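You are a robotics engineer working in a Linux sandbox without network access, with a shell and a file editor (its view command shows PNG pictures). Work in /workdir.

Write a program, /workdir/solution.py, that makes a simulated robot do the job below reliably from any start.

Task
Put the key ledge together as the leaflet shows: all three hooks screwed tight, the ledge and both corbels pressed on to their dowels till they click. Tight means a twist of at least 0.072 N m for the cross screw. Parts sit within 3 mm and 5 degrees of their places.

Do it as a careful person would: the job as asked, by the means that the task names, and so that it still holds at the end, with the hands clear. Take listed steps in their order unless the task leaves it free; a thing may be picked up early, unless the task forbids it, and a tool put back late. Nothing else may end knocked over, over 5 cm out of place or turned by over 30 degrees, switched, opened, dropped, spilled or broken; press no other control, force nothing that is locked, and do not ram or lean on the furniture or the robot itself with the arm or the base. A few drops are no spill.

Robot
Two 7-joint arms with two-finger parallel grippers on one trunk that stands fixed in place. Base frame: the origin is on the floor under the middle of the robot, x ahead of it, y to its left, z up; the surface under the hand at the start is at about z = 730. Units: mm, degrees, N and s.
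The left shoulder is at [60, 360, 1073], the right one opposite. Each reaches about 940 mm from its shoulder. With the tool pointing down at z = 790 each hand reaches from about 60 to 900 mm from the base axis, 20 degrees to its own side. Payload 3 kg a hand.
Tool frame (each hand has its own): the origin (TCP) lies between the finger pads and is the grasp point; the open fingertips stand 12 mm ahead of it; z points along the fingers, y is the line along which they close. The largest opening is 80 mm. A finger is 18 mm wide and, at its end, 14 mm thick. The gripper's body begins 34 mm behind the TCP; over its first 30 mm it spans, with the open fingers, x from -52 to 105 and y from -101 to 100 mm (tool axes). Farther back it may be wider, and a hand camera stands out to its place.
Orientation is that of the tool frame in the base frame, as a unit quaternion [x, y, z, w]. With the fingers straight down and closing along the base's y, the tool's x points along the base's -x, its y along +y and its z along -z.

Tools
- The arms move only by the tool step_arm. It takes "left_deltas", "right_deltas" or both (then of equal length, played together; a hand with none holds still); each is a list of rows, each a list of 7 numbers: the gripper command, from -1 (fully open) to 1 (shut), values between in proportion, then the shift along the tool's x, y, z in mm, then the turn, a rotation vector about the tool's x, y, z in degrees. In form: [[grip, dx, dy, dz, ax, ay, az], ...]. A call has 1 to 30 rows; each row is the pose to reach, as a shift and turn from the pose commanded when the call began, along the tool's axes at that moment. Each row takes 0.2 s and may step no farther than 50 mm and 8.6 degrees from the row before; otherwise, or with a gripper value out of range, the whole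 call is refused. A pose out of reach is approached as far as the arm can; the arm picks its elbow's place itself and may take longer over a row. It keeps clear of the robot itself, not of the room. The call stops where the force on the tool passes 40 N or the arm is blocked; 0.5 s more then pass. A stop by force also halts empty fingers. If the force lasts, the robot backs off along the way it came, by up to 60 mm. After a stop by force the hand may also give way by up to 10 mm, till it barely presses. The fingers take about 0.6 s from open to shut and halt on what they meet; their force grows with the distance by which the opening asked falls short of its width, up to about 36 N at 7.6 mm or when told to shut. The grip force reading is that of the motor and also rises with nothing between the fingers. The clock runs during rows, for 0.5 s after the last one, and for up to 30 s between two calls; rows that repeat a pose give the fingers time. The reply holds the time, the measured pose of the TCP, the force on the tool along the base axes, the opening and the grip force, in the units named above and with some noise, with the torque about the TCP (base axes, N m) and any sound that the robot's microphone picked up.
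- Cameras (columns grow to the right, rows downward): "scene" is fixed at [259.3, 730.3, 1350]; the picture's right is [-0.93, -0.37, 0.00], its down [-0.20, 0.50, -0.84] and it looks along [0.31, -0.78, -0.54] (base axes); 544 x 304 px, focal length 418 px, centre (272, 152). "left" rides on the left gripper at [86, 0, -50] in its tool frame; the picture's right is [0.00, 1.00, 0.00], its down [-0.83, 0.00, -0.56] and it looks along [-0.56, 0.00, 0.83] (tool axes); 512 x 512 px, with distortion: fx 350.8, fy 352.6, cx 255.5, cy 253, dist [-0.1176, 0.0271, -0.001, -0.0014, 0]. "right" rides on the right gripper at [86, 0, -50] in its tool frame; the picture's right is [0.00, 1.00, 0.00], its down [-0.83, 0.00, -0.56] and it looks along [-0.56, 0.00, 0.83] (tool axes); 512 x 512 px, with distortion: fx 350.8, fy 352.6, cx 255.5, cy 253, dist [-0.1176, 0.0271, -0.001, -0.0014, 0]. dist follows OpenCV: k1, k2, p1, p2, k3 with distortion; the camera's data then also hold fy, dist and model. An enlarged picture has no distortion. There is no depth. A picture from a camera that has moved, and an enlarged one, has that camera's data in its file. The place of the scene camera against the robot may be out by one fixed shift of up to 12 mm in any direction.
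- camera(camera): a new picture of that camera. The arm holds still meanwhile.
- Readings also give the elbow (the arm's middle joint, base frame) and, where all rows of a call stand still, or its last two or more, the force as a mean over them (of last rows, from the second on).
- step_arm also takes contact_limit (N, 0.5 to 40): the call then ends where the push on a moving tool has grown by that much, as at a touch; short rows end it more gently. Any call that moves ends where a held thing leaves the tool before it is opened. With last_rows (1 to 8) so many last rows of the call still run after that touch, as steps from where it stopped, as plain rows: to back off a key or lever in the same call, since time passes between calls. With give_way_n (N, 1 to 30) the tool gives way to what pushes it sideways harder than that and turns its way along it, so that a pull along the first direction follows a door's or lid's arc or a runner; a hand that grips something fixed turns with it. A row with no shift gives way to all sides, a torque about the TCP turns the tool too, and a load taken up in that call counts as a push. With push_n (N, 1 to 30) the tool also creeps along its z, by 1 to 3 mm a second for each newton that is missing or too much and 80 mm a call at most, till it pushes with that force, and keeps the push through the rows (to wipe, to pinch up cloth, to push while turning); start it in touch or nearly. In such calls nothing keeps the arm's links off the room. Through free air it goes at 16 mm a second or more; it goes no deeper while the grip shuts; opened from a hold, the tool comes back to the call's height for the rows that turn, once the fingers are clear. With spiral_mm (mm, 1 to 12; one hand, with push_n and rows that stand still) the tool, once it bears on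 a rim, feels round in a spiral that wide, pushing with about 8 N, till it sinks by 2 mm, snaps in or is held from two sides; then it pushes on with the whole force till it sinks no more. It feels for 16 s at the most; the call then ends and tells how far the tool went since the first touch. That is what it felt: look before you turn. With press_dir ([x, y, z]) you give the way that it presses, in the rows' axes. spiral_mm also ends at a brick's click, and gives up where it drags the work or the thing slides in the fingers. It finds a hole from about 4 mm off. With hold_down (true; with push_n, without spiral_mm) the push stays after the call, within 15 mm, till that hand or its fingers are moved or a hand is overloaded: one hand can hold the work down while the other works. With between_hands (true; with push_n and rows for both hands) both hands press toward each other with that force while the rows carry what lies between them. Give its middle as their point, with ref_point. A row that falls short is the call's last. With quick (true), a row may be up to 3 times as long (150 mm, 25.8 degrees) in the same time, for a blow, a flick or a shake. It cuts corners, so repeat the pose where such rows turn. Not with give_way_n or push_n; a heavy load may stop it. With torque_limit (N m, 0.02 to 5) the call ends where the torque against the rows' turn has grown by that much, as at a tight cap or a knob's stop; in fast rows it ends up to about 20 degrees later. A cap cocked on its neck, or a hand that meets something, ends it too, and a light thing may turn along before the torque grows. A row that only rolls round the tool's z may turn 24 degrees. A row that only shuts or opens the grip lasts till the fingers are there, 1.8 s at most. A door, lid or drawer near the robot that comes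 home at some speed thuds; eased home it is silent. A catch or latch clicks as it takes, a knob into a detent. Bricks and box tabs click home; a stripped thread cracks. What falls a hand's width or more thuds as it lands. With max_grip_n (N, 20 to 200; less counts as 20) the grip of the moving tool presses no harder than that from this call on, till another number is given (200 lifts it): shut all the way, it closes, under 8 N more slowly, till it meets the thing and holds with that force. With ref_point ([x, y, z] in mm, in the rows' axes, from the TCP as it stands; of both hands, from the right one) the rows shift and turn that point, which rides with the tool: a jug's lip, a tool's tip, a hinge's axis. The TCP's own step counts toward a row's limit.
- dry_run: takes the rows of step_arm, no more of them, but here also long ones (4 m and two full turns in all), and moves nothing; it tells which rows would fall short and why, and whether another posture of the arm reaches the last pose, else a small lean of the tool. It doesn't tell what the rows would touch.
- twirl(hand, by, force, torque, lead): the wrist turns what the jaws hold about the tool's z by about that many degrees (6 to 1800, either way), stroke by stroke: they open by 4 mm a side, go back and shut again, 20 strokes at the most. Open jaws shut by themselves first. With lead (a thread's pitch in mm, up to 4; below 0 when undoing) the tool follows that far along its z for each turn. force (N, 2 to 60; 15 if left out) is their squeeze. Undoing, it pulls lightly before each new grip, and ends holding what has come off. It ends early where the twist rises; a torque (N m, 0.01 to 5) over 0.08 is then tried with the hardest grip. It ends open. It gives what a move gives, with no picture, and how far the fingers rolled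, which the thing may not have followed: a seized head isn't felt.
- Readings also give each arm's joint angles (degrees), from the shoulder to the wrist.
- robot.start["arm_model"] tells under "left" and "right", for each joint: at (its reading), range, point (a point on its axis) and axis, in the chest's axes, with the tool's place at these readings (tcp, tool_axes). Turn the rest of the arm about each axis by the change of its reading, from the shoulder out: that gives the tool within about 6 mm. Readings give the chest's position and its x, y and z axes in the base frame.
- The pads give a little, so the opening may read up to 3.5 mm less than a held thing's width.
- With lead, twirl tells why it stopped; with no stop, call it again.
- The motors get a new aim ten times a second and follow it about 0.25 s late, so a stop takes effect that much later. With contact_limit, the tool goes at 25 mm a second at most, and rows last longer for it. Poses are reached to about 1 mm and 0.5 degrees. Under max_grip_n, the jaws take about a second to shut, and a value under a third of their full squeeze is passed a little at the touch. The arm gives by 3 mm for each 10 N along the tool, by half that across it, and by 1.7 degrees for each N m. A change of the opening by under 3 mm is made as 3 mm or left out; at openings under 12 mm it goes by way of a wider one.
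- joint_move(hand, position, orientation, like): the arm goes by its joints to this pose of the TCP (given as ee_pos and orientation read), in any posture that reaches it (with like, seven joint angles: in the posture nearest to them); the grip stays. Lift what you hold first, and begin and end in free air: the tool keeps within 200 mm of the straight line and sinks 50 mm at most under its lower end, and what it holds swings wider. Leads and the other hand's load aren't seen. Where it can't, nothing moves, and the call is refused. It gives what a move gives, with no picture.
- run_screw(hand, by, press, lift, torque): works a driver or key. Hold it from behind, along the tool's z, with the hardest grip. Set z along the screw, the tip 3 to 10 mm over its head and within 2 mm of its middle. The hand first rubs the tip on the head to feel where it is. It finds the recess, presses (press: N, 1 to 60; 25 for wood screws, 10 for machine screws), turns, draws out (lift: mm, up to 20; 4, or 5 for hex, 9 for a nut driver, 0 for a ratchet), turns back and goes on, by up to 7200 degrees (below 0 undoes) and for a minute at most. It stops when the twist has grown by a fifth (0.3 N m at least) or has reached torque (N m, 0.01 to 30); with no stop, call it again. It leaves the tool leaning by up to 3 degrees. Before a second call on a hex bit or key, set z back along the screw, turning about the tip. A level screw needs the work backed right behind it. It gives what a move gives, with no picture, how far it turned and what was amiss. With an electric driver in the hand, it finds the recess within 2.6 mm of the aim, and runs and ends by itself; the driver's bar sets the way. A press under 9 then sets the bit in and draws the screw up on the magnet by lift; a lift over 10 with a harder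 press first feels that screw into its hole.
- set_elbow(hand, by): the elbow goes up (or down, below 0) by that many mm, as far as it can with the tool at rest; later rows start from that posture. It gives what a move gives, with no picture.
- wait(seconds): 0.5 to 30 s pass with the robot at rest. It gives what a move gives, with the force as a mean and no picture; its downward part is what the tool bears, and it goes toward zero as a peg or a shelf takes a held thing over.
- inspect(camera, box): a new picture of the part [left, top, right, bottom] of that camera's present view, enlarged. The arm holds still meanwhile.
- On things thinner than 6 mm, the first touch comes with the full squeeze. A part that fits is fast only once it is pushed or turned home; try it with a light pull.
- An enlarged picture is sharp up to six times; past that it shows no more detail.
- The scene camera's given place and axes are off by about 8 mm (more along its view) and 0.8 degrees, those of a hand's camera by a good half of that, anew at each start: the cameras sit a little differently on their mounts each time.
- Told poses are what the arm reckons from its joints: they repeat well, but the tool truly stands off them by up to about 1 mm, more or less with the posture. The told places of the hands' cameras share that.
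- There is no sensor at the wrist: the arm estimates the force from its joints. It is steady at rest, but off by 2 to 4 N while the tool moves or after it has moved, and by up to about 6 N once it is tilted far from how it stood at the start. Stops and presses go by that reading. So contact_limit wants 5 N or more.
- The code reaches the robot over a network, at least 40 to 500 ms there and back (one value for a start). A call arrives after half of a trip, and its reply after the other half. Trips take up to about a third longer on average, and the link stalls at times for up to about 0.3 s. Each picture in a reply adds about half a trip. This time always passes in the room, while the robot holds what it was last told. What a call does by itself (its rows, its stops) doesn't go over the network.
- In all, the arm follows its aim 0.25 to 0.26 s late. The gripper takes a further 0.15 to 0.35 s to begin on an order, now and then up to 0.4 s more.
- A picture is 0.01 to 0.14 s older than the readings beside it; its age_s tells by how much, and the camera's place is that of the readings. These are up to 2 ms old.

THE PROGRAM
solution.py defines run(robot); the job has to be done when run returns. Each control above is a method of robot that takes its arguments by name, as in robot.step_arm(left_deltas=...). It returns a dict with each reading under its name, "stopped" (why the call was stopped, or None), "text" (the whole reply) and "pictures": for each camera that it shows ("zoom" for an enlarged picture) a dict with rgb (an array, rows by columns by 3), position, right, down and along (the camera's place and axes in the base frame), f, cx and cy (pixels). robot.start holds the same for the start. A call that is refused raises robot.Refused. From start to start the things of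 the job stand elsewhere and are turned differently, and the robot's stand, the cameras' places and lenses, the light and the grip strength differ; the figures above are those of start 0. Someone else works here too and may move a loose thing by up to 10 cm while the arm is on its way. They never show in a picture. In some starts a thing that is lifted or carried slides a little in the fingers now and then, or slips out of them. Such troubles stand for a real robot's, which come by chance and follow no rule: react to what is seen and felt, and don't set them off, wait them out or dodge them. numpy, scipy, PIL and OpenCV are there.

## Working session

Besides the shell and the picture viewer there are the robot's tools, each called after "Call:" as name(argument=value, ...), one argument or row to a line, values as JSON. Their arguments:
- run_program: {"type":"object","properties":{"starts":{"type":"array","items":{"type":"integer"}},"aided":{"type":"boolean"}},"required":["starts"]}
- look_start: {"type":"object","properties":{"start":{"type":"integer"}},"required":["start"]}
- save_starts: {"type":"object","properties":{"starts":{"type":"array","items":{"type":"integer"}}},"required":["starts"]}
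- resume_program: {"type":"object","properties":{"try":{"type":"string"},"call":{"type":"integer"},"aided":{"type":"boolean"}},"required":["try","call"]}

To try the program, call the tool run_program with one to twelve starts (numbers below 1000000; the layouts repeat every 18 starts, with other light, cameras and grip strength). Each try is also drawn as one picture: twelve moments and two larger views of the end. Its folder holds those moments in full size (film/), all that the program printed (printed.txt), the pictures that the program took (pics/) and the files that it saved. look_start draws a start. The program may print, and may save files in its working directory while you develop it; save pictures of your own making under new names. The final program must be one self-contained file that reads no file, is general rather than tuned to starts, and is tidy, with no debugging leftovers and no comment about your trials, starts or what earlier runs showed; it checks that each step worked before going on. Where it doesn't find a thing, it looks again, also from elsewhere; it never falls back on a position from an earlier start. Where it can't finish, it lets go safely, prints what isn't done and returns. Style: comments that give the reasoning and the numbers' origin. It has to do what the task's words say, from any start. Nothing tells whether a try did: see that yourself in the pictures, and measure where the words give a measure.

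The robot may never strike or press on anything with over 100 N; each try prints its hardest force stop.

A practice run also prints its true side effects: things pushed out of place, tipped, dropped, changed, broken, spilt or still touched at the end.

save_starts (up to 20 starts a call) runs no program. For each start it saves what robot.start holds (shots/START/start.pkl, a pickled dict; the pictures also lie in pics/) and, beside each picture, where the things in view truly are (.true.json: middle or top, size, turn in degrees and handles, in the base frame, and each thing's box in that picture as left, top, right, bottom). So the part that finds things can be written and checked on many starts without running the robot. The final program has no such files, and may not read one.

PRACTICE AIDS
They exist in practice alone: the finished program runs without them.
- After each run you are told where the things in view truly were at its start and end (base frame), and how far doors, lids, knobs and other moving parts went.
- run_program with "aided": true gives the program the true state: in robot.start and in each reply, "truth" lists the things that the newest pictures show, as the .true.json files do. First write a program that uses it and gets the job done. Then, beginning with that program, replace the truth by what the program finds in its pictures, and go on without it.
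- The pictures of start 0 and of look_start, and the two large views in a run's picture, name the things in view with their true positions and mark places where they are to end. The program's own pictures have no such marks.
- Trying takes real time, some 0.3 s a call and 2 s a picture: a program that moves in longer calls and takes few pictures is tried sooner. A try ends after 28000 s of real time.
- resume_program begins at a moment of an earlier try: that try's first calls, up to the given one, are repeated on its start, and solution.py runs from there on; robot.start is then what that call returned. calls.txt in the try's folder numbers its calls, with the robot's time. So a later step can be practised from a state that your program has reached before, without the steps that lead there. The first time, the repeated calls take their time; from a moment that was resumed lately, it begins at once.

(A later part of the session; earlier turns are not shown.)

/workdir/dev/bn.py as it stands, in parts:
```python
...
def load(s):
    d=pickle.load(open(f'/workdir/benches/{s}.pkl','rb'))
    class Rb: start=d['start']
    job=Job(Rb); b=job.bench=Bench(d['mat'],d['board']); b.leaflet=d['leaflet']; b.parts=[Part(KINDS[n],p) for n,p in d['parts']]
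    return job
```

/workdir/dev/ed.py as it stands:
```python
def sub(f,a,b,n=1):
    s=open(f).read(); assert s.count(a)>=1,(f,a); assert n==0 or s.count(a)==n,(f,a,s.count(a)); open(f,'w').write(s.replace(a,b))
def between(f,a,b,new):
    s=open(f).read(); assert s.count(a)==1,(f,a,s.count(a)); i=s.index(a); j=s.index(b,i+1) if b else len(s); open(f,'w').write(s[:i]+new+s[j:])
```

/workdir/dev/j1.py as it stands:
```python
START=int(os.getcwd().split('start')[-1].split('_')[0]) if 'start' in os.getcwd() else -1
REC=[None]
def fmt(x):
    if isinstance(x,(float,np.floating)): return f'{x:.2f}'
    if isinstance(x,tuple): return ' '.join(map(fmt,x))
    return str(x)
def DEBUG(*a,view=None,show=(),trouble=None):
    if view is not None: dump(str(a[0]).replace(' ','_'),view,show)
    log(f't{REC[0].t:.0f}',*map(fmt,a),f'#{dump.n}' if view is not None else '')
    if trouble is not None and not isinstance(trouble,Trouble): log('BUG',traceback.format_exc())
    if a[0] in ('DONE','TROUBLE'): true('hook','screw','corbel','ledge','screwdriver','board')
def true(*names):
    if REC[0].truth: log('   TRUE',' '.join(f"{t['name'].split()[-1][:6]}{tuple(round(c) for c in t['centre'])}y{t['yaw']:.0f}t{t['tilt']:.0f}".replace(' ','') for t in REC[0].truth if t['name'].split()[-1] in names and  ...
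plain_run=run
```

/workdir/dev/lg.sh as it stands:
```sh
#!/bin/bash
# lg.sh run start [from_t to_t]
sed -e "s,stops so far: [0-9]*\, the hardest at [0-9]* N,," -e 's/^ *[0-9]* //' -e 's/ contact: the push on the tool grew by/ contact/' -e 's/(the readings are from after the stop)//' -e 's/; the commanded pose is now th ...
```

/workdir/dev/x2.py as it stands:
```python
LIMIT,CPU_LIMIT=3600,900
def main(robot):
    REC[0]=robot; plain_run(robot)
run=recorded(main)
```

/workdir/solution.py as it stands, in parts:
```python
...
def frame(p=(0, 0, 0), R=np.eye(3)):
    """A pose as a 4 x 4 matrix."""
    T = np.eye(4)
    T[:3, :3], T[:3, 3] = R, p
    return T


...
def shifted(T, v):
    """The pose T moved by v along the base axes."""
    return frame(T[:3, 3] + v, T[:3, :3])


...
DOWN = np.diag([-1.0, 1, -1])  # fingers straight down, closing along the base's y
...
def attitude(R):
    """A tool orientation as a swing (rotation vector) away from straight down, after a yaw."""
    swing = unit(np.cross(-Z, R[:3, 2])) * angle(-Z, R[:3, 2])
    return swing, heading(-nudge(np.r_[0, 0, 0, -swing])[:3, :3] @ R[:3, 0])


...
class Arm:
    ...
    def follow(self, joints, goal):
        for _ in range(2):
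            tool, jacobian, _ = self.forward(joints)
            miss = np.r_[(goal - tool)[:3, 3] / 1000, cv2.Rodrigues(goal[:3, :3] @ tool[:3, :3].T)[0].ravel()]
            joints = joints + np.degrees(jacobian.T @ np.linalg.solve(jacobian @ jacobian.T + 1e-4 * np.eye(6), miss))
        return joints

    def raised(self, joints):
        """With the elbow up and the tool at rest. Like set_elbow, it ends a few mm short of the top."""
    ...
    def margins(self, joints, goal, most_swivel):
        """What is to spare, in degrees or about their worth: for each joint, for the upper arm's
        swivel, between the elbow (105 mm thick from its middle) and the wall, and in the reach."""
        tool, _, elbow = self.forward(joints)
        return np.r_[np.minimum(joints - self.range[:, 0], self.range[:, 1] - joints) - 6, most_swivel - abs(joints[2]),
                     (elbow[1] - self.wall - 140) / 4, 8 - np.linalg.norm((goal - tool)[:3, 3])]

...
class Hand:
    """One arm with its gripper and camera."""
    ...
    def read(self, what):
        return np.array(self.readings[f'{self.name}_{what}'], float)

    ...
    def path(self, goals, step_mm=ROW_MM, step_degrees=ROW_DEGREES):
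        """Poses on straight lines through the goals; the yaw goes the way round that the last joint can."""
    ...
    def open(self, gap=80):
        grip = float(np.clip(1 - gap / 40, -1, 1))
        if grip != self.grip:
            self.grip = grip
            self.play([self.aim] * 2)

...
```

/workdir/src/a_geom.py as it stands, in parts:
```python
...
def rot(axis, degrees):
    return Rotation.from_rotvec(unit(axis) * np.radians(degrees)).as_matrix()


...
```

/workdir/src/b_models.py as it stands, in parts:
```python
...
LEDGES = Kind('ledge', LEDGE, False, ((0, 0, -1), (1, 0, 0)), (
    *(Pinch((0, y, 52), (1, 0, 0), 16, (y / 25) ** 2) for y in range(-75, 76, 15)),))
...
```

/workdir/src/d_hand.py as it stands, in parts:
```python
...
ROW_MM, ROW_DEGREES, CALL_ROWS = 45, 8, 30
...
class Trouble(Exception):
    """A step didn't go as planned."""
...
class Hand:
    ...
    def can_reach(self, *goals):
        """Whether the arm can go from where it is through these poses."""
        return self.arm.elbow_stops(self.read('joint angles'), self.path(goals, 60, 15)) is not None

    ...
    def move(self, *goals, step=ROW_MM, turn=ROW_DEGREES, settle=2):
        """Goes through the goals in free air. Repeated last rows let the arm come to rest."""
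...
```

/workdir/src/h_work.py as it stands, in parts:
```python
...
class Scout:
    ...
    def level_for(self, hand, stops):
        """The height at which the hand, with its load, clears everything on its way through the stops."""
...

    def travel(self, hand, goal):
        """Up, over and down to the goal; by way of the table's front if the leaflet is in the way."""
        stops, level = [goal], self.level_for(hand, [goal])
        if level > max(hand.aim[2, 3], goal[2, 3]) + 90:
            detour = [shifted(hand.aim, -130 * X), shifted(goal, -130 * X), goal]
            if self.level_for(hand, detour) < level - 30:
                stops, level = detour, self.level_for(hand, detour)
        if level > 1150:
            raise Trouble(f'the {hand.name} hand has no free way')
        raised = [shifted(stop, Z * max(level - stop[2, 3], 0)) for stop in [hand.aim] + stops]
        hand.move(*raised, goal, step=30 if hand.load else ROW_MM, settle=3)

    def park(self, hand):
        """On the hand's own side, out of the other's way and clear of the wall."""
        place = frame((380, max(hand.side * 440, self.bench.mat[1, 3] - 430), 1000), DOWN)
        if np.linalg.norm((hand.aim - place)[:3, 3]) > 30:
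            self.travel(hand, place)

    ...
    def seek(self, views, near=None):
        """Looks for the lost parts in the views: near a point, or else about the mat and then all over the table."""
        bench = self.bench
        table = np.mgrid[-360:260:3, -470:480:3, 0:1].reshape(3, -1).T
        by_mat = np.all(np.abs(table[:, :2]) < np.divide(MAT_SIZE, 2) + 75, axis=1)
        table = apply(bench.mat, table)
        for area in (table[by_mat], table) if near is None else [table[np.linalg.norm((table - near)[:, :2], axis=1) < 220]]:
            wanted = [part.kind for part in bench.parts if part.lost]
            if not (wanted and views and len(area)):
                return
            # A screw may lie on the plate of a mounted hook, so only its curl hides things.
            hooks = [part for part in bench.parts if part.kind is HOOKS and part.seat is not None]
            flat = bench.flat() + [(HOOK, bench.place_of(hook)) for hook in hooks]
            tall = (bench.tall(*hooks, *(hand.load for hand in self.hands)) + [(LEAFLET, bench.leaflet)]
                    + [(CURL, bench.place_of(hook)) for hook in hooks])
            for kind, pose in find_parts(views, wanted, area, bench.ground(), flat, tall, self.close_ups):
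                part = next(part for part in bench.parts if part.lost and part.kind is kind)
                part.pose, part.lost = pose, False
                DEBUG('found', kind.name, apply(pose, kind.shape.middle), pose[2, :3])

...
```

```bash
cd /workdir; grep -v -E "^ +[0-9]+ +\[" /tmp/fake_start0/log.txt | cut -c1-170 | awk '/t10[0-9][0-9] /{p=1} p' | head -50; echo; grep -v -E "^ +[0-9]+ +\[" /tmp/fake_start14/log.txt | cut -c1-170 | awk '/t17[0-9][0-9] /{p=1} p' | head -70
```

```text
   29 t1003 driven [-0.51 -0.68 14.12] [ 0. -0.  0.] -68.00 
   29 t1007 DONE put the screwdriver back 
   29 t1011 load screwdriver [-0.01  0.    0.01] [-0.    0.02 -0.  ] 0.95 31.41 #57
   29 t1019 handover [ 0.09  0.36 -0.22] 0.28 0.93 #58
   29 t1024 taker at [-0.  0.  0.] 
   29 t1026 taken 30.20 [0. 0. 0.] [0. 0. 0.] 
   29 t1041 load screwdriver [-0.19  0.21 -0.13] [-0.    0.07 -0.01] 0.98 30.20 #59
   29 t1049 put screwdriver [-0.   -0.    1.08] [0. 0. 0.] 
   29    FAKE dropped screwdriver [  -3.2  -289.73   13.15] [-1.    0.   -0.06]
   29 t1052 sight screwdriver [ 0.11  0.17 -0.16] [-0.    0.04 -0.  ] 0.94 #60
   29 t1052 DONE press 2 corbel(s) on 
   31 t1052 leg left True 0.63 0.23 [ 2.  0. 25.] 
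   31 t1065 sight corbel [-0.15 -0.6   0.04] [-0.48  0.15 -0.26] 1.00 #61
   31 t1071 gripped left 19.52 20.00 [-0.  0.  0.] lean 0.00 [0. 0. 0.] 
   31 t1077 board [-1.4  -0.59  0.95] -0.20 0.95 556.00 
   31 t1077 load corbel [ 0.58 -0.03 -0.39] [-0.09  0.08  0.06] 1.00 19.52 #62
   31 t1079 board [-0.01 -0.   -0.11] -0.20 0.95 916.00 
   31 t1080 load corbel [ 0.01  0.   -0.01] [-0.03 -0.02 -0.01] 0.99 19.52 #63
   31 t1087 lowered [-0.   0.  15.5] [-0.    0.   -0.22] [0. 0. 0.] 
   31 t1092 pressed [-0.    0.   -0.22] [0. 0. 0.] 1 
   31    FAKE dropped corbel [ 13.57 172.2   19.  ] [ 0. -0.  1.]
   31 t1095 DONE press 1 corbel(s) on 
   38 t1095 leg left False 19.98 20.00 [ 4.74  0.   30.52] 
   38 t1100 sight corbel [-0.91  1.35 -0.22] [-0.17 -0.08 -0.05] 1.00 #64
   38 t1106 gripped left 19.57 20.00 [ 0.  0. -0.] lean 20.00 [0. 0. 0.] 
   38 t1116 load corbel [ 0.07  0.04 -0.15] [ 0.11 -0.12  0.02] 1.00 19.57 #65
   38 t1124 put corbel [ 0.    0.   -2.37] [0. 0. 0.] 
   38    FAKE dropped corbel [-288.97   30.81   -7.92] [-0.  0.  1.]
   38 t1127 unreachable right 
   38 t1127 unreachable right 
   38 t1127 unreachable right 
   38 t1127 leg right True 10.00 10.23 [ 1.65  0.   24.97] 
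   38 t1127 TROUBLE the left arm can't go that way 
   38 t1128 elbow left [0] [  3.33  25.23  49.29 138.51 -67.    42.63 -42.48] 
   38 t1130    now [ 33.91  17.11  18.76 140.19 -53.67  32.05 -49.92] 
   38 t1133 TROUBLE the left arm can't go that way 
   38 t1135 TROUBLE the left arm can't go that way 
   38 t1137 TROUBLE the left arm can't go that way 
   38 t1139 TROUBLE the left arm can't go that way 
   38 t1140 TROUBLE the left arm can't go that way 
   39 t1140 TROUBLE the left arm can't go that way 
   39 t1140 TROUBLE the left arm can't go that way 
   39 end; robot time 1140.5 cpu 38

   92 t1701 DONE press 1 corbel(s) on 
   92 t1701 leg left True 20.47 19.77 [ 1.32  0.   24.88] 
   92 t1706 sight corbel [-1.26 -0.03 -0.51] [ 0.15 -0.65  1.53] 1.00 #108
   92 t1712 gripped left 19.64 20.00 [-0.  0. -0.] lean 20.00 [0. 0. 0.] 
   92 t1724 board [-0.27 -0.42 -0.71] 0.22 0.95 392.00 
   92 t1724 load corbel [ 0.05 -0.07  0.32] [-0.12 -0.27 -0.06] 1.00 19.64 #109
   92 t1726 board [0.03 0.02 0.08] 0.20 0.91 828.00 
   92 t1727 load corbel [0.01 0.   0.  ] [-0.01  0.   -0.  ] 1.00 19.64 #110
   92 t1734 lowered [-0.   0.  15.5] [-0.    0.    1.14] [0. 0. 0.] 
   92 t1739 pressed [0.   0.   1.14] [0. 0. 0.] 1 
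   92    FAKE dropped corbel [  13.41 -171.89   19.  ] [-0.  0.  1.]
   92 t1742 DONE press the ledge on 
   94 t1742 leg left True 13.75 9.99 [-0.    0.35 53.97] 
   94 t1748 sight ledge [-0.44 -0.2   0.02] [-0.17  0.02 -0.08] 0.99 #111
   94 t1756 gripped left 18.23 16 [-0.  0. -0.] lean 14.11 [0. 0. 0.] 
   94 t1761 board [0.38 0.01 0.04] 0.17 0.98 228.00 
   94 t1761 load ledge [0.14 0.09 0.93] [ 0.03 -0.93  0.1 ] 0.08 18.23 #112
   94 t1761 TROUBLE the ledge doesn't sit in the hand as it should 
   94 t1773 put ledge [-0. -0.  0.] [0. 0. 0.] 
   94    FAKE dropped ledge [120.  -0.   0.] [ 0. -0.  1.]
   95 t1790 board [-0.43  0.    0.07] 0.25 0.83 2772.00 
   95 t1790 review ledge [808.01  17.48 752.11] 0.38 2488.00 
   95 t1790 review screwdriver [ 690.32 -272.74  750.89] 0.97 450.00 
   95 t1790 classify [ 799.22 -182.11  750.11] ['ledge 0.78 569'] 
   95 t1790 found ledge [815.08 -57.86 774.07] [ 0.01 -0.    1.  ] 
   96 t1790 leg right True 11.24 10.10 [ 0.   -0.35 53.97] 
   96 t1792 elbow left [4] [-20.23  39.74  44.4   93.3  -27.84  56.87 -30.18] 
   96 t1793    now [  3.85  31.5   14.19  94.4   -4.78  52.79 -43.31] 
   96 t1803 sight ledge [0.27 1.99 0.09] [ 0.72  0.36 -0.14] 0.85 #113
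   96 t1811 gripped right 16.72 16 [-0. -0.  0.] lean 11.17 [0. 0. 0.] 
   96 t1816 board [ 0.21 -0.01  0.29] 0.29 0.74 228.00 
   96 t1816 load ledge [-1.24 -0.96 -4.67] [-0.4  -0.5  -0.46] 0.53 16.72 #114
   96 t1818 board [ 0.18 -0.3   0.36] 0.28 0.78 480.00 
   96 t1819 load ledge [ 0.21  0.31 -1.06] [ 0.05 -1.79 -0.71] 0.57 16.72 #115
   96 t1822 TROUBLE the right arm didn't get there (contact) 
   96 t1830 put ledge [ 0.    0.   16.79] [0. 0. 0.] 
   96    FAKE dropped ledge [120.52  -0.93  11.36] [ 0.01 -0.01  1.  ]
   97 t1847 board [-0.09 -0.39  0.19] 0.31 0.82 2488.00 
   97 t1847 review ledge [812.57 -56.28 744.33] 0.31 2516.00 
   97 t1847 review screwdriver [ 690.32 -272.74  750.89] 0.98 162.00 
   99 t1847 classify [ 805.22 -194.11  750.11] ['ledge 0.52 186', 'ledge 0.61 416'] 
  103 t1858 classify [839.62 -57.12 756.41] ['ledge 0.68 445', 'ledge 0.69 441'] 
  103 t1858 found ledge [821.17 -74.18 771.92] [ 0.05 -0.    1.  ] 
  103 t1858 leg right True 10.45 10.05 [ -0.   -14.65  53.97] 
  103 t1866 sight ledge [-6.95  8.7   0.03] [-0.52  0.36 -0.52] 0.76 #116
  103 t1866 leg right True 11.17 10.05 [ -0.   -14.65  53.97] 
  104 t1868 sight ledge [2.13 9.96 0.02] [-0.04  0.53  0.14] 0.75 #117
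  104 t1868 leg right True 22.27 19.95 [ 0.   29.32 53.88] 
  104 t1877 sight ledge [-1.01  1.3   0.09] [0.36 0.92 0.09] 0.85 #118
  104 t1884 gripped right 18.77 16 [-0.  0.  0.] lean 22.27 [0. 0. 0.] 
  104 t1896 board [0.49 0.32 0.76] 0.55 0.76 408.00 
  104 t1896 load ledge [ 0. -0. -0.] [ 0. -0.  0.] 0.00 18.77 #119
  104 t1896 TROUBLE the ledge doesn't sit in the hand as it should 
  104 t1916 put ledge [-0.  0. -0.] [0. 0. 0.] 
  104    FAKE dropped ledge [120.52  -0.93  11.36] [ 0.01 -0.01  1.  ]
  105 t1933 board [-0.42 -0.29 -0.49] 0.30 0.82 2356.00 
  105 t1933 review ledge [810.38 -54.05 752.11] 0.50 2496.00 
  105 t1933 review screwdriver [ 690.32 -272.74  750.89] 0.98 156.00 
  105 t1933 leg right True 20.59 20.04 [  0.   -47.56  62.51] 
  105 t1942 sight ledge [2.59 2.38 0.03] [ 0.21 -0.23 -0.17] 0.76 #120
  105 t1950 gripped right 15.96 16 [ 0. -0. -0.] lean 20.59 [0. 0. 0.] 
  106 t1963 board [ 0.07  0.3  -0.57] 0.26 0.78 440.00 
  106 t1963 load ledge [-0. -0. -0.] [-0. -0. -0.] 0.00 15.96 #121
  106 t1963 TROUBLE the ledge doesn't sit in the hand as it should 
  106 t1966 TROUBLE the right arm can't go that way 
  106 t1967 TROUBLE the right arm can't go that way 
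  106 t1968 TROUBLE the right arm can't go that way 
  106 t1969 TROUBLE the right arm can't go that way 
  106 end; robot time 1969.4 cpu 105
```

```bash
cd /workdir; cat dev/bn.py; cat dev/dist.py; python3 dev/dist.py 024 | cut -c1-200 | tail -30; cat > /tmp/a1.py <<'EOF'
import sys,pickle; sys.path.insert(0,'/workdir')
import numpy as np
import solution as S
from solution import *
start,tape=pickle.load(open('/tmp/fake_start0/tape.pkl','rb'))
for n,(name,kw,r) in enumerate(tape):
    if r['time']>1120: print(n,name,[k for k in kw],r['time'],np.round(r['left_ee_pos']),np.round(r['left_joint angles']),attitude(Rotation.from_quat(r['left_orientation']).as_matrix()))
EOF
python3 /tmp/a1.py | head -20
```

```text
import glob,pickle,sys,time
last=[None]
def DEBUG(*a,**k): last[0]=a
exec(''.join(open(f).read() for f in sorted(glob.glob('/workdir/src/[a-z]_*.py'))))
np.set_printoptions(suppress=True,precision=1,linewidth=200)
KINDS={k.name:k for k in (HOOKS,SCREWS,CORBELS,LEDGES,DRIVERS)}
def load(s):
    d=pickle.load(open(f'/workdir/benches/{s}.pkl','rb'))
    class Rb: start=d['start']
    job=Job(Rb); b=job.bench=Bench(d['mat'],d['board']); b.leaflet=d['leaflet']; b.parts=[Part(KINDS[n],p) for n,p in d['parts']]
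    return job
import glob,pickle,sys,numpy as np
for f in sorted(glob.glob(f'runs/{sys.argv[1]}_start*/tape.pkl')):
    st,tape=pickle.load(open(f,'rb')); seen={}; out=[]; held={'left':None,'right':None}; picks={'left':0,'right':0}; near={}
    for n,(name,kw,r) in enumerate(tape,1):
        if isinstance(r,str) or 'left_ee_pos' not in r: continue
        for h in held:
            g=r[h+'_finger_force']>10 and r[h+'_finger_gap']>3
            if g and held[h] is None: held[h]=r['time']; picks[h]+=1
            if 'left the tool' in (r['stopped'] or '') and h in r['stopped']: out.append(f"SLIP {h} t={r['time']} after {r['time']-(held[h] or 0):.1f}s z={r[h+'_ee_pos'][2]:.0f}")
            if not g: held[h]=None
        for t in r.get('truth') or []:
            k=t.get('id') or t['name']; c=np.array(t['centre'])
            if sys.argv[2:] and n==1: print(t)
            seen.setdefault(k,[])
            if all(np.linalg.norm(c-p)>6 for p in seen[k]):
                d=min(np.linalg.norm(c-r[h+'_ee_pos']) for h in held)
                if len(seen[k])>={'hook':3,'screw':3,'corbel':2}.get(k.split()[-1],1) and d>130 and sum(picks.values())<=1: out.append(f"moved {k} {c} t={r['time']}")
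                seen[k].append(c)
    print(f.split('/')[1],picks,out)
024_start18 {'left': 14, 'right': 15} ['SLIP left t=303.6 after 5.0s z=819', 'SLIP left t=1302.3 after 11.0s z=975', 'SLIP left t=1377.1 after 1377.1s z=1000', 'SLIP right t=1377.1 after 3.9s z=884', 
024_start22 {'left': 1, 'right': 6} []
024_start23 {'left': 10, 'right': 7} ['SLIP left t=1528.8 after 1.4s z=787']
024_start24 {'left': 3, 'right': 5} ['SLIP left t=323.3 after 323.3s z=1000', 'SLIP right t=323.3 after 4.8s z=831', 'SLIP left t=383.6 after 3.8s z=832']
024_start25 {'left': 6, 'right': 5} ['SLIP left t=579.5 after 4.6s z=887', 'SLIP left t=711.4 after 4.7s z=895', 'SLIP left t=746.6 after 3.3s z=884']
024_start26 {'left': 7, 'right': 6} ['SLIP left t=892.9 after 10.3s z=976', 'SLIP left t=1026.9 after 73.4s z=979']
024_start28 {'left': 7, 'right': 11} []
024_start30 {'left': 5, 'right': 13} ['SLIP left t=610.8 after 610.8s z=1000', 'SLIP right t=610.8 after 10.8s z=971', 'SLIP left t=1503.2 after 1503.2s z=999', 'SLIP right t=1503.2 after 619.8s z=948
024_start31 {'left': 5, 'right': 14} []
024_start32 {'left': 0, 'right': 2} []
024_start34 {'left': 8, 'right': 9} []
024_start35 {'left': 13, 'right': 7} ['SLIP left t=389.5 after 5.0s z=832', 'SLIP left t=1537.3 after 1.3s z=789']
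433 step_arm ['left_deltas', 'contact_limit'] 1124.2 [352.  -4. 761.] [  9.  35.  42. 135. -78.  43. -34.] (array([  9.96, -17.48,   0.  ]), np.float64(-150.00292313731833))
434 step_arm ['left_deltas'] 1125.3 [352.  -4. 761.] [  9.  35.  42. 135. -78.  43. -34.] (array([  9.96, -17.48,   0.  ]), np.float64(-150.00292313731833))
435 step_arm ['left_deltas'] 1127.2 [351.  -4. 821.] [  3.  25.  49. 139. -67.  43. -42.] (array([  9.96, -17.48,   0.  ]), np.float64(-150.00292313731833))
436 step_arm ['left_deltas'] 1128.3 [351.  -4. 821.] [  3.  25.  49. 139. -67.  43. -42.] (array([  9.96, -17.48,   0.  ]), np.float64(-150.00292313731833))
437 set_elbow ['hand', 'by'] 1129.8 [351.  -4. 821.] [ 34.  17.  19. 140. -54.  32. -50.] (array([  9.96, -17.48,   0.  ]), np.float64(-150.00292313731833))
438 step_arm ['left_deltas'] 1131.7 [351.  -4. 881.] [ 31.   7.  23. 143. -41.  36. -61.] (array([  9.96, -17.48,   0.  ]), np.float64(-150.00292313731833))
439 step_arm ['right_deltas'] 1132.8 [351.  -4. 881.] [ 31.   7.  23. 143. -41.  36. -61.] (array([  9.96, -17.48,   0.  ]), np.float64(-150.00292313731833))
440 step_arm ['left_deltas'] 1133.9 [351.  -4. 881.] [ 31.   7.  23. 143. -41.  36. -61.] (array([  9.96, -17.48,   0.  ]), np.float64(-150.00292313731833))
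441 step_arm ['right_deltas'] 1135.0 [351.  -4. 881.] [ 31.   7.  23. 143. -41.  36. -61.] (array([  9.96, -17.48,   0.  ]), np.float64(-150.00292313731833))
442 step_arm ['left_deltas'] 1136.1 [351.  -4. 881.] [ 31.   7.  23. 143. -41.  36. -61.] (array([  9.96, -17.48,   0.  ]), np.float64(-150.00292313731833))
443 step_arm ['right_deltas'] 1137.2 [351.  -4. 881.] [ 31.   7.  23. 143. -41.  36. -61.] (array([  9.96, -17.48,   0.  ]), np.float64(-150.00292313731833))
444 step_arm ['left_deltas'] 1138.3 [351.  -4. 881.] [ 31.   7.  23. 143. -41.  36. -61.] (array([  9.96, -17.48,   0.  ]), np.float64(-150.00292313731833))
445 step_arm ['right_deltas'] 1139.4 [351.  -4. 881.] [ 31.   7.  23. 143. -41.  36. -61.] (array([  9.96, -17.48,   0.  ]), np.float64(-150.00292313731833))
446 step_arm ['left_deltas'] 1140.5 [351.  -4. 881.] [ 31.   7.  23. 143. -41.  36. -61.] (array([  9.96, -17.48,   0.  ]), np.float64(-150.00292313731833))
```

```bash
cd /workdir; cat > /tmp/a1.py <<'EOF'
import sys,pickle; sys.path.insert(0,'/workdir')
import numpy as np
import solution as S
from solution import *
start,tape=pickle.load(open('/tmp/fake_start0/tape.pkl','rb'))
class Rb: pass
Rb.start=start
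rd=dict(start); rd.update(tape[435][2])
h=Hand(Rb,'left',rd)
print(h.arm.range)
goal=frame((380,440,1000),DOWN)
for lv in (900,1000):
  poses=h.path([shifted(h.aim,(lv-h.aim[2,3])*Z),goal])
  j=h.read('joint angles')
  for k,p in enumerate(poses):
    j=h.arm.follow(j,p); r=h.arm.raised(j)
    print(k,p[:3,3].round(),round(attitude(p)[1]),j.round(),r.round(),h.arm.margins(r,p,95).round())
    if k%3==0: j=r
EOF
python3 /tmp/a1.py; W=200 dev/lg.sh 024 23 1515 1560 | head -20;  W=200 dev/lg.sh 024 35 1525 1560 | head
```

```text
[[-164.  164.]
 [ -99.   99.]
 [-164.  164.]
 [   6.  174.]
 [-164.  164.]
 [ -33.  179.]
 [-209.  119.]]
0 [351.  -4. 860.] -150 [ -2.  18.  55. 140. -58.  42. -50.] [ 19.  12.  35. 142. -49.  36. -55.] [139.  81. 123.  26. 109.  63. 148.  60.  inf   8.]
1 [351.  -4. 900.] -150 [ 17.   5.  38. 143. -39.  38. -63.] [ 17.   5.  38. 143. -39.  38. -63.] [141.  88. 120.  25. 119.  65. 140.  57.  inf   8.]
2 [351.  -4. 900.] -150 [ 17.   5.  38. 143. -39.  38. -63.] [ 17.   5.  38. 143. -39.  38. -63.] [141.  88. 120.  25. 119.  65. 140.  57.  inf   8.]
3 [353.  16. 905.] -143 [ 15.   1.  38. 146. -35.  36. -61.] [ 15.   1.  38. 146. -35.  36. -61.] [143.  92. 120.  22. 123.  63. 142.  57.  inf   8.]
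4 [354.  36. 909.] -136 [ 14.  -3.  37. 150. -31.  34. -59.] [ 14.  -3.  37. 150. -31.  34. -59.] [144.  90. 121.  18. 127.  61. 144.  58.  inf   8.]
5 [355.  56. 914.] -130 [ 14.  -7.  36. 153. -26.  32. -58.] [ 14.  -7.  36. 153. -26.  32. -58.] [144.  86. 122.  15. 132.  59. 145.  59.  inf   8.]
6 [357.  77. 918.] -123 [ 14. -10.  34. 156. -21.  31. -57.] [ 14. -10.  34. 156. -21.  31. -57.] [144.  83. 124.  12. 137.  58. 146.  61.  inf   8.]
7 [358.  97. 923.] -116 [ 14. -13.  32. 158. -16.  30. -57.] [ 14. -13.  32. 158. -16.  30. -57.] [144.  80. 126.  10. 142.  57. 146.  63.  inf   8.]
8 [359. 117. 927.] -109 [ 14. -17.  30. 161. -12.  30. -56.] [ 14. -17.  30. 161. -12.  30. -56.] [144.  76. 128.   7. 146.  57. 147.  65.  inf   8.]
9 [361. 137. 932.] -102 [ 14. -19.  28. 163.  -8.  30. -55.] [ 19. -19.  23. 163. -12.  30. -52.] [139.  74. 135.   5. 146.  57. 151.  72.  inf   8.]
10 [362. 157. 936.] -95 [ 18. -22.  21. 165.  -9.  31. -51.] [ 22. -21.  16. 165. -12.  31. -48.] [136.  72. 142.   3. 146.  58. 155.  79.  inf   8.]
11 [363. 178. 941.] -89 [ 17. -24.  19. 166.  -6.  32. -49.] [ 21. -24.  14. 166. -10.  32. -46.] [137.  69. 144.   2. 148.  59. 157.  81.  inf   8.]
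12 [364. 198. 945.] -82 [ 16. -27.  17. 168.  -4.  33. -47.] [ 20. -26.  12. 168.  -8.  33. -44.] [138.  67. 146.   0. 150.  60. 157.  83.  inf   8.]
13 [366. 218. 950.] -75 [ 19. -29.  10. 169.  -6.  34. -42.] [ 19. -29.  10. 169.  -6.  34. -42.] [139.  64. 148.  -1. 152.  61. 155.  85.  inf   8.]
14 [367. 238. 955.] -68 [ 17. -31.   9. 170.  -5.  36. -40.] [ 17. -31.   9. 170.  -5.  36. -40.] [141.  62. 149.  -2. 153.  63. 153.  86.  inf   8.]
15 [368. 258. 959.] -61 [ 14. -33.   7. 170.  -4.  37. -38.] [ 14. -33.   7. 170.  -4.  37. -38.] [144.  60. 151.  -2. 154.  64. 151.  88.  inf   8.]
16 [370. 278. 964.] -55 [ 12. -35.   6. 171.  -3.  39. -36.] [ 12. -35.   6. 171.  -3.  39. -36.] [146.  58. 152.  -3. 155.  66. 149.  89.  inf   8.]
17 [371. 299. 968.] -48 [  9. -36.   5. 171.  -3.  41. -33.] [  9. -36.   5. 171.  -3.  41. -33.] [149.  57. 153.  -3. 155.  68. 146.  90.  inf   8.]
18 [372. 319. 973.] -41 [  6. -37.   3. 170.  -2.  43. -31.] [  6. -37.   3. 170.  -2.  43. -31.] [152.  56. 155.  -2. 156.  70. 144.  92.  inf   8.]
19 [374. 339. 977.] -34 [  3. -38.   2. 170.  -2.  44. -28.] [  3. -38.   2. 170.  -2.  44. -28.] [155.  55. 156.  -2. 156.  71. 141.  93.  inf   8.]
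20 [375. 359. 982.] -27 [ -0. -38.   1. 169.  -2.  46. -25.] [ -0. -38.   1. 169.  -2.  46. -25.] [158.  55. 157.  -1. 156.  73. 138.  94.  inf   8.]
21 [376. 379. 986.] -20 [ -3. -37.   0. 168.  -1.  47. -23.] [ -3. -37.   0. 168.  -1.  47. -23.] [155.  56. 158.   0. 157.  74. 136.  95.  inf   8.]
22 [377. 400. 991.] -14 [ -6. -37.  -1. 166.  -1.  49. -20.] [ -6. -37.  -1. 166.  -1.  49. -20.] [152.  56. 157.   2. 157.  76. 133.  94.  inf   8.]
23 [379. 420. 995.] -7 [ -9. -36.  -1. 165.  -1.  50. -16.] [ -9. -36.  -1. 165.  -1.  50. -16.] [149.  57. 157.   3. 157.  77. 129.  94.  inf   8.]
24 [ 380.  440. 1000.] 0 [-12. -34.  -2. 163.  -1.  52. -13.] [-12. -34.  -2. 163.  -1.  52. -13.] [146.  59. 156.   5. 157.  79. 126.  93.  inf   8.]
25 [ 380.  440. 1000.] 0 [-12. -34.  -2. 163.  -1.  52. -13.] [-12. -34.  -2. 163.  -1.  52. -13.] [146.  59. 156.   5. 157.  79. 126.  93.  inf   8.]
0 [351.  -4. 866.] -150 [ -2.  17.  56. 141. -56.  42. -51.] [ 13.  12.  41. 142. -50.  38. -55.] [145.  81. 117.  26. 108.  65. 148.  54.  inf   8.]
1 [351.  -4. 910.] -150 [ 10.   3.  45. 143. -37.  39. -65.] [ 10.   3.  45. 143. -37.  39. -65.] [148.  90. 113.  25. 121.  66. 138.  50.  inf   8.]
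2 [351.  -4. 955.] -150 [  9.  -5.  47. 143. -24.  42. -75.] [  9.  -5.  47. 143. -24.  42. -75.] [149.  88. 111.  25. 134.  69. 128.  48.  inf   8.]
3 [ 351.   -4. 1000.] -150 [ 10. -12.  46. 141. -15.  47. -84.] [ 15. -11.  41. 141. -17.  47. -82.] [143.  82. 117.  27. 141.  74. 121.  54.  inf   8.]
4 [ 351.   -4. 1000.] -150 [ 15. -11.  41. 141. -17.  47. -82.] [ 15. -11.  41. 141. -17.  47. -82.] [143.  82. 117.  27. 141.  74. 121.  54.  inf   8.]
5 [ 353.   16. 1000.] -143 [ 15. -15.  39. 144. -14.  46. -80.] [ 21. -14.  34. 144. -16.  46. -78.] [137.  79. 124.  24. 142.  73. 125.  61.  inf   8.]
6 [ 354.   36. 1000.] -136 [ 15. -18.  38. 147. -10.  45. -77.] [ 25. -16.  27. 147. -15.  45. -74.] [133.  77. 131.  21. 143.  72. 129.  68.  inf   8.]
7 [ 355.   56. 1000.] -130 [ 25. -19.  26. 150. -13.  45. -71.] [ 30. -18.  21. 150. -15.  45. -69.] [128.  75. 137.  18. 143.  72. 134.  74.  inf   8.]
8 [ 357.   77. 1000.] -123 [ 24. -21.  25. 153. -10.  44. -68.] [ 29. -21.  20. 152. -13.  44. -66.] [129.  72. 138.  16. 145.  71. 137.  75.  inf   8.]
9 [ 358.   97. 1000.] -116 [ 23. -24.  23. 155.  -8.  44. -65.] [ 33. -23.  13. 155. -14.  44. -60.] [125.  70. 145.  13. 144.  71. 143.  82.  inf   8.]
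10 [ 359.  117. 1000.] -109 [ 32. -25.  12. 157. -13.  44. -57.] [ 32. -25.  12. 157. -13.  44. -57.] [126.  68. 146.  11. 145.  71. 146.  83.  inf   8.]
11 [ 361.  137. 1000.] -102 [ 30. -28.  11. 159. -11.  44. -54.] [ 30. -28.  11. 159. -11.  44. -54.] [128.  65. 147.   9. 147.  71. 149.  84.  inf   8.]
12 [ 362.  157. 1000.] -95 [ 29. -30.  10. 161. -10.  44. -51.] [ 29. -30.  10. 161. -10.  44. -51.] [129.  63. 148.   7. 148.  71. 152.  85.  inf   8.]
13 [ 363.  178. 1000.] -89 [ 27. -32.   9. 163.  -9.  44. -48.] [ 27. -32.   9. 163.  -9.  44. -48.] [131.  61. 149.   5. 149.  71. 155.  86.  inf   8.]
14 [ 364.  198. 1000.] -82 [ 25. -34.   7. 164.  -8.  45. -46.] [ 25. -34.   7. 164.  -8.  45. -46.] [133.  59. 151.   4. 150.  72. 157.  88.  inf   8.]
15 [ 366.  218. 1000.] -75 [ 22. -36.   6. 165.  -7.  45. -43.] [ 22. -36.   6. 165.  -7.  45. -43.] [136.  57. 152.   3. 151.  72. 156.  89.  inf   8.]
16 [ 367.  238. 1000.] -68 [ 20. -38.   5. 167.  -6.  46. -40.] [ 20. -38.   5. 167.  -6.  46. -40.] [138.  55. 153.   1. 152.  73. 153.  90.  inf   8.]
17 [ 368.  258. 1000.] -61 [ 17. -39.   4. 167.  -5.  47. -37.] [ 17. -39.   4. 167.  -5.  47. -37.] [141.  54. 154.   1. 153.  74. 150.  91.  inf   8.]
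18 [ 370.  278. 1000.] -55 [ 15. -40.   3. 168.  -5.  47. -35.] [ 15. -40.   3. 168.  -5.  47. -35.] [143.  53. 155.   0. 153.  74. 148.  92.  inf   8.]
19 [ 371.  299. 1000.] -48 [ 12. -41.   1. 168.  -5.  48. -32.] [ 12. -41.   1. 168.  -5.  48. -32.] [146.  52. 157.  -0. 153.  75. 145.  94.  inf   8.]
20 [ 372.  319. 1000.] -41 [  9. -41.   0. 168.  -4.  49. -29.] [  9. -41.   0. 168.  -4.  49. -29.] [149.  52. 158.  -0. 154.  76. 142.  95.  inf   8.]
21 [ 374.  339. 1000.] -34 [  6. -41.  -1. 168.  -4.  49. -27.] [  6. -41.  -1. 168.  -4.  49. -27.] [152.  52. 157.   0. 154.  76. 140.  94.  inf   8.]
22 [ 375.  359. 1000.] -27 [  2. -40.  -2. 167.  -4.  50. -24.] [  2. -40.  -2. 167.  -4.  50. -24.] [156.  53. 156.   1. 154.  77. 137.  93.  inf   8.]
23 [ 376.  379. 1000.] -20 [ -1. -39.  -3. 166.  -4.  50. -21.] [ -1. -39.  -3. 166.  -4.  50. -21.] [157.  54. 155.   2. 154.  77. 134.  92.  inf   8.]
24 [ 377.  400. 1000.] -14 [ -4. -38.  -4. 165.  -4.  51. -18.] [ -4. -38.  -4. 165.  -4.  51. -18.] [154.  55. 154.   3. 154.  78. 131.  91.  inf   8.]
25 [ 379.  420. 1000.] -7 [ -7. -36.  -4. 164.  -4.  51. -15.] [ -7. -36.  -4. 164.  -4.  51. -15.] [151.  57. 154.   4. 154.  78. 128.  91.  inf   8.]
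26 [ 380.  440. 1000.] 0 [ -9. -35.  -5. 163.  -4.  52. -11.] [ -9. -35.  -5. 163.  -4.  52. -11.] [149.  58. 153.   5. 154.  79. 124.  90.  inf   8.]
27 [ 380.  440. 1000.] 0 [ -9. -35.  -5. 163.  -4.  52. -11.] [ -9. -35.  -5. 163.  -4.  52. -11.] [149.  58. 153.   5. 154.  79. 124.  90.  inf   8.]
t1518 sight corbel [-0.6 -0.05 0.26] [0.27 1.24 1.23] 1.00 #70
t1527 gripped left 19.60 20.00 [0.21 0.17 -0.34] lean 16.00 [1.3 0.2 1.4]
 [513 step_arm t=1528.8] stopped in row 4 (left hand): the held thing left the tool
t1529 TROUBLE the left hand has lost its load 
 TRUE hook(619,13,774)y-90t0 hook(619,-82,774)y-90t0 hook(619,-177,774)y-89t0 screw(631,13,751)y-60t0 ledge(765,-83,772)y-90t0 screw(631,-82,751)y-92t0 corbel(749,264,764)y-8t15 corbel(665,233,765)y86
t1551 board [0.12 0.77 -0.98] 0.22 0.94 960.00 
t1551 review ledge [765.2 -81.94 738.36] 0.90 1368.00 
t1551 review screwdriver [640.52 -370.72 751.71] 0.72 75.00 
t1551 review corbel [665.09 234.72 738.69] 0.92 1162.50 
t1551 classify [741.41 287.94 741.76] ['corbel 0.81 428']
t1551 found corbel [749.27 265. 764.52] [-0.24 -0.04 0.97]
t1551 leg 6.49 1.73 2.30 2.47 
t1529 sight corbel [0.85 -0.58 0.79] [-0.64 -0.16 -0.49] 1.00 #84
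t1536 gripped left 19.80 20.00 [-0.21 0.18 -0.24] lean 0.00 [1.3 0.5 0.]
 [589 step_arm t=1537.3]  | stopped in row 5 (left hand): the held thing left the tool
t1537 TROUBLE the left hand has lost its load 
 TRUE hook(667,18,774)y-89t0 hook(669,-77,774)y-89t0 hook(666,113,774)y-90t0 screw(682,-77,751)y135t0 ledge(815,17,772)y-90t0 screw(680,18,751)y-137t0 corbel(690,328,765)y-88t0 corbel(540,283,765)y142
t1554 board [0.64 0.92 -0.56] 0.95 0.93 1984.00 
t1554 review ledge [815. 17.17 738.25] 0.95 1396.00 
t1554 review screwdriver [691.54 -271.94 751.69] 0.82 135.00 
t1554 review corbel [539.31 283.25 738.69] 0.97 1150.00 
t1554 classify [659.12 336.09 749.79] ['corbel 0.95 578']
```

```bash
cd /workdir; cat > /tmp/a1.py <<'EOF'
import sys,pickle; sys.path.insert(0,'/workdir')
import numpy as np
import solution as S
from solution import *
start,tape=pickle.load(open('/tmp/fake_start14/tape.pkl','rb'))
for n,(name,kw,r) in enumerate(tape):
    if r['time']>1940: print(n,name,[k for k in kw],r['time'],np.round(r['right_ee_pos']),np.round(r['right_joint angles']),attitude(Rotation.from_quat(r['right_orientation']).as_matrix()))
EOF
python3 /tmp/a1.py | head -24; ls runs | tail -3; ls dev
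```

```text
871 step_arm ['right_deltas'] 1940.6 [ 789.  -13. 1001.] [ 37.  50. -26.  61.  41.  65.  96.] (array([19.98, -4.99,  0.  ]), np.float64(-89.66347209855503))
872 step_arm ['right_deltas'] 1941.7 [ 789.  -13. 1001.] [ 37.  50. -26.  61.  41.  65.  96.] (array([19.98, -4.99,  0.  ]), np.float64(-89.66347209855503))
873 inspect ['camera', 'box'] 1942.0 [ 789.  -13. 1001.] [ 37.  50. -26.  61.  41.  65.  96.] (array([19.98, -4.99,  0.  ]), np.float64(-89.66347209855503))
874 step_arm ['right_deltas'] 1943.1 [ 789.  -13. 1001.] [ 37.  50. -26.  61.  41.  65.  96.] (array([19.98, -4.99,  0.  ]), np.float64(-89.66347209855503))
875 step_arm ['right_deltas'] 1945.6 [805.  -4. 845.] [ 34.  66. -22.  53.  45.  56.  93.] (array([19.96, -5.04,  0.  ]), np.float64(-89.82975750109127))
876 step_arm ['right_deltas', 'contact_limit'] 1947.9 [808.  -4. 815.] [ 33.  71. -22.  49.  45.  55.  93.] (array([19.96, -5.04,  0.  ]), np.float64(-89.82975750109127))
877 step_arm ['right_deltas'] 1949.6 [808.  -4. 815.] [ 33.  71. -22.  49.  45.  55.  93.] (array([19.96, -5.04,  0.  ]), np.float64(-89.82975750109127))
878 step_arm ['right_deltas'] 1951.3 [806.  -4. 840.] [ 34.  67. -22.  53.  45.  56.  93.] (array([19.96, -5.04,  0.  ]), np.float64(-89.82975750109127))
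879 step_arm ['right_deltas'] 1958.0 [644. -23. 903.] [ 46.  36. -18.  94.   3.  55.  -9.] (array([-8.61, -1.31,  0.  ]), np.float64(38.87587649324558))
880 step_arm ['right_deltas'] 1962.7 [762. -31. 860.] [ 34.  74. -13.  30.  -4.  86. -61.] (array([-20.04,   0.18,   0.  ]), np.float64(90.3581300909803))
881 camera ['camera'] 1963.0 [762. -31. 860.] [ 34.  74. -13.  30.  -4.  86. -61.] (array([-20.04,   0.18,   0.  ]), np.float64(90.3581300909803))
882 inspect ['camera', 'box'] 1963.3 [762. -31. 860.] [ 34.  74. -13.  30.  -4.  86. -61.] (array([-20.04,   0.18,   0.  ]), np.float64(90.3581300909803))
883 step_arm ['left_deltas'] 1964.4 [762. -31. 860.] [ 34.  74. -13.  30.  -4.  86. -61.] (array([-20.04,   0.18,   0.  ]), np.float64(90.3581300909803))
884 step_arm ['right_deltas'] 1966.1 [762. -31. 890.] [ 34.  72. -15.  31.  -4.  88. -62.] (array([-20.04,   0.18,   0.  ]), np.float64(90.3581300909803))
885 step_arm ['left_deltas'] 1967.2 [762. -31. 890.] [ 34.  72. -15.  31.  -4.  88. -62.] (array([-20.04,   0.18,   0.  ]), np.float64(90.3581300909803))
886 step_arm ['left_deltas'] 1968.3 [762. -31. 890.] [ 34.  72. -15.  31.  -4.  88. -62.] (array([-20.04,   0.18,   0.  ]), np.float64(90.3581300909803))
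887 step_arm ['left_deltas'] 1969.4 [762. -31. 890.] [ 34.  72. -15.  31.  -4.  88. -62.] (array([-20.04,   0.18,   0.  ]), np.float64(90.3581300909803))
024_start34
024_start35
025_start0
a1.py
a10.py
a11.py
a2.py
a3.py
a4.py
a5.py
a6.py
a7.py
a8.py
a9.py
base.py
bn.py
dist.py
dv.py
e1.py
e2.py
e3.py
e4.py
e5.py
e6.py
e7.py
e8.py
ecommon.py
ed.py
f1.py
f2.py
f3.py
f4.py
fake.py
fk.sh
ik.py
j1.py
k1.py
k2.py
k3.py
k4.py
k5.py
k6.py
k7.py
k8.py
l2.py
lg.sh
lst.py
m.png
m2.png
m3.png
mL.png
mR.png
mk.sh
mon.sh
mon.txt
mont.py
mount005_start0L.npy
mount005_start0R.npy
mount005_start4L.npy
mount005_start4R.npy
mountL.npy
mountR.npy
o1.txt
o2.txt
old_geom.py
p1.py
rb.py
rec.py
rs.py
t1.py
t2.py
t3.py
t4.py
t5.py
t7.py
tj.py
tp.py
vis0.py
w1.py
x1.py
x2.py
x3.py
```

```bash
cd /workdir; cat > /tmp/e1.py <<'EOF'
exec(open('dev/ed.py').read())
between('src/h_work.py','''    def travel(self, hand, goal):''','''    def park(self, hand):''','''    def routes(self, hand, goal):
        """Ways up, over and down to the goal, the best first: straight, by way of the table's
        front where the leaflet is in the way, and by way of a pose in which the arm is at ease."""
        straight, front = [goal], [shifted(hand.aim, -130 * X), shifted(goal, -130 * X), goal]
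        level = self.level_for(hand, straight)
        hindered = level > max(hand.aim[2, 3], goal[2, 3]) + 90 and self.level_for(hand, front) < level - 30
        for stops in [front] * int(hindered) + [straight, [frame((520, 250 * hand.side, 900), DOWN), goal]]:
            height = level if stops is straight else self.level_for(hand, stops)
            if height < 1150:
                yield [shifted(stop, Z * max(height - stop[2, 3], 0)) for stop in [hand.aim] + stops] + [goal]

    def travel(self, hand, goal):
        route = next((route for route in self.routes(hand, goal) if hand.can_reach(*route)), None)
        if route is None:
            raise Trouble(f'the {hand.name} hand has no free way')
        hand.move(*route, step=30 if hand.load else ROW_MM, settle=3)

''')
sub('src/h_work.py','frame((380, max(','frame((420, max(')
sub('src/h_work.py','''                part.pose, part.lost = pose, False
''','''                if kind is LEDGES and part.pose is not None and pose[:3, 1] @ part.pose[:3, 1] < 0:
                    pose = pose @ frame(R=rot(Z, 180))  # it looks the same end for end, but won't have turned so far
                part.pose, part.lost = pose, False
''')
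EOF
python3 /tmp/e1.py; dev/mk.sh dev/j1.py dev/x2.py; time dev/fk.sh "0" "6"; grep -c elbow /tmp/fake_start0/log.txt /tmp/fake_start6/log.txt
```

```text
   15 t211 TROUBLE the left hand has no free way 
   16 t212 TROUBLE the left hand has no free way 
   16 t213 TROUBLE the left hand has no free way 
   16 t214 TROUBLE the left hand has no free way 
   16 t216 TROUBLE the left hand has no free way 
   16 t217 TROUBLE the left hand has no free way 
   16 t218 TROUBLE the left hand has no free way 
   16 t218 TROUBLE the left hand has no free way 
   16 end; robot time 217.8 cpu 16
Not done: set 1 hook(s) into the pockets; put 3 screw(s) in; tighten 3 screw(s); press 2 corbel(s) on; press the ledge on.
6 FAKE END [('l', [120.0, 0.0, 0.0]), ('s', [-4.0, -290.0, 12.0]), ('h', [-24.0, 0.0, 16.0]), ('h', [-24.0, 95.0, 16.0]), ('h', [-164.0, -67.0, 0.0]), ('s', [-149.0, 233.0, 0.0]), ('s', [-135.0, -174.0, 0.0]), ('s', [-122.0, 16.0, 0.0]), ('c', [-27.0, 288.0, 0.0]), ('c', [72.0, 345.0, 10.0])]
   14 t216 TROUBLE the hook isn't down in its pocket 
   18 t330 TROUBLE the hook isn't down in its pocket 
   39 end; robot time 1219.4 cpu 39
The key ledge is put together.
0 FAKE END [('l', [51.0, -0.0, 19.0]), ('s', [-3.0, -290.0, 13.0]), ('h', [-24.0, -95.0, 16.0]), ('h', [-24.0, 95.0, 16.0]), ('h', [-24.0, 0.0, 16.0]), ('s', [-11.0, 95.0, 2.0]), ('s', [-11.0, -0.0, 2.0]), ('s', [-10.0, -95.0, 2.0]), ('c', [13.0, -171.0, 19.0]), ('c', [14.0, 172.0, 19.0])]
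/tmp/fake_start0/log.txt:5
/tmp/fake_start6/log.txt:1
real	0m39.030s
user	0m54.534s
sys	0m0.845s
```

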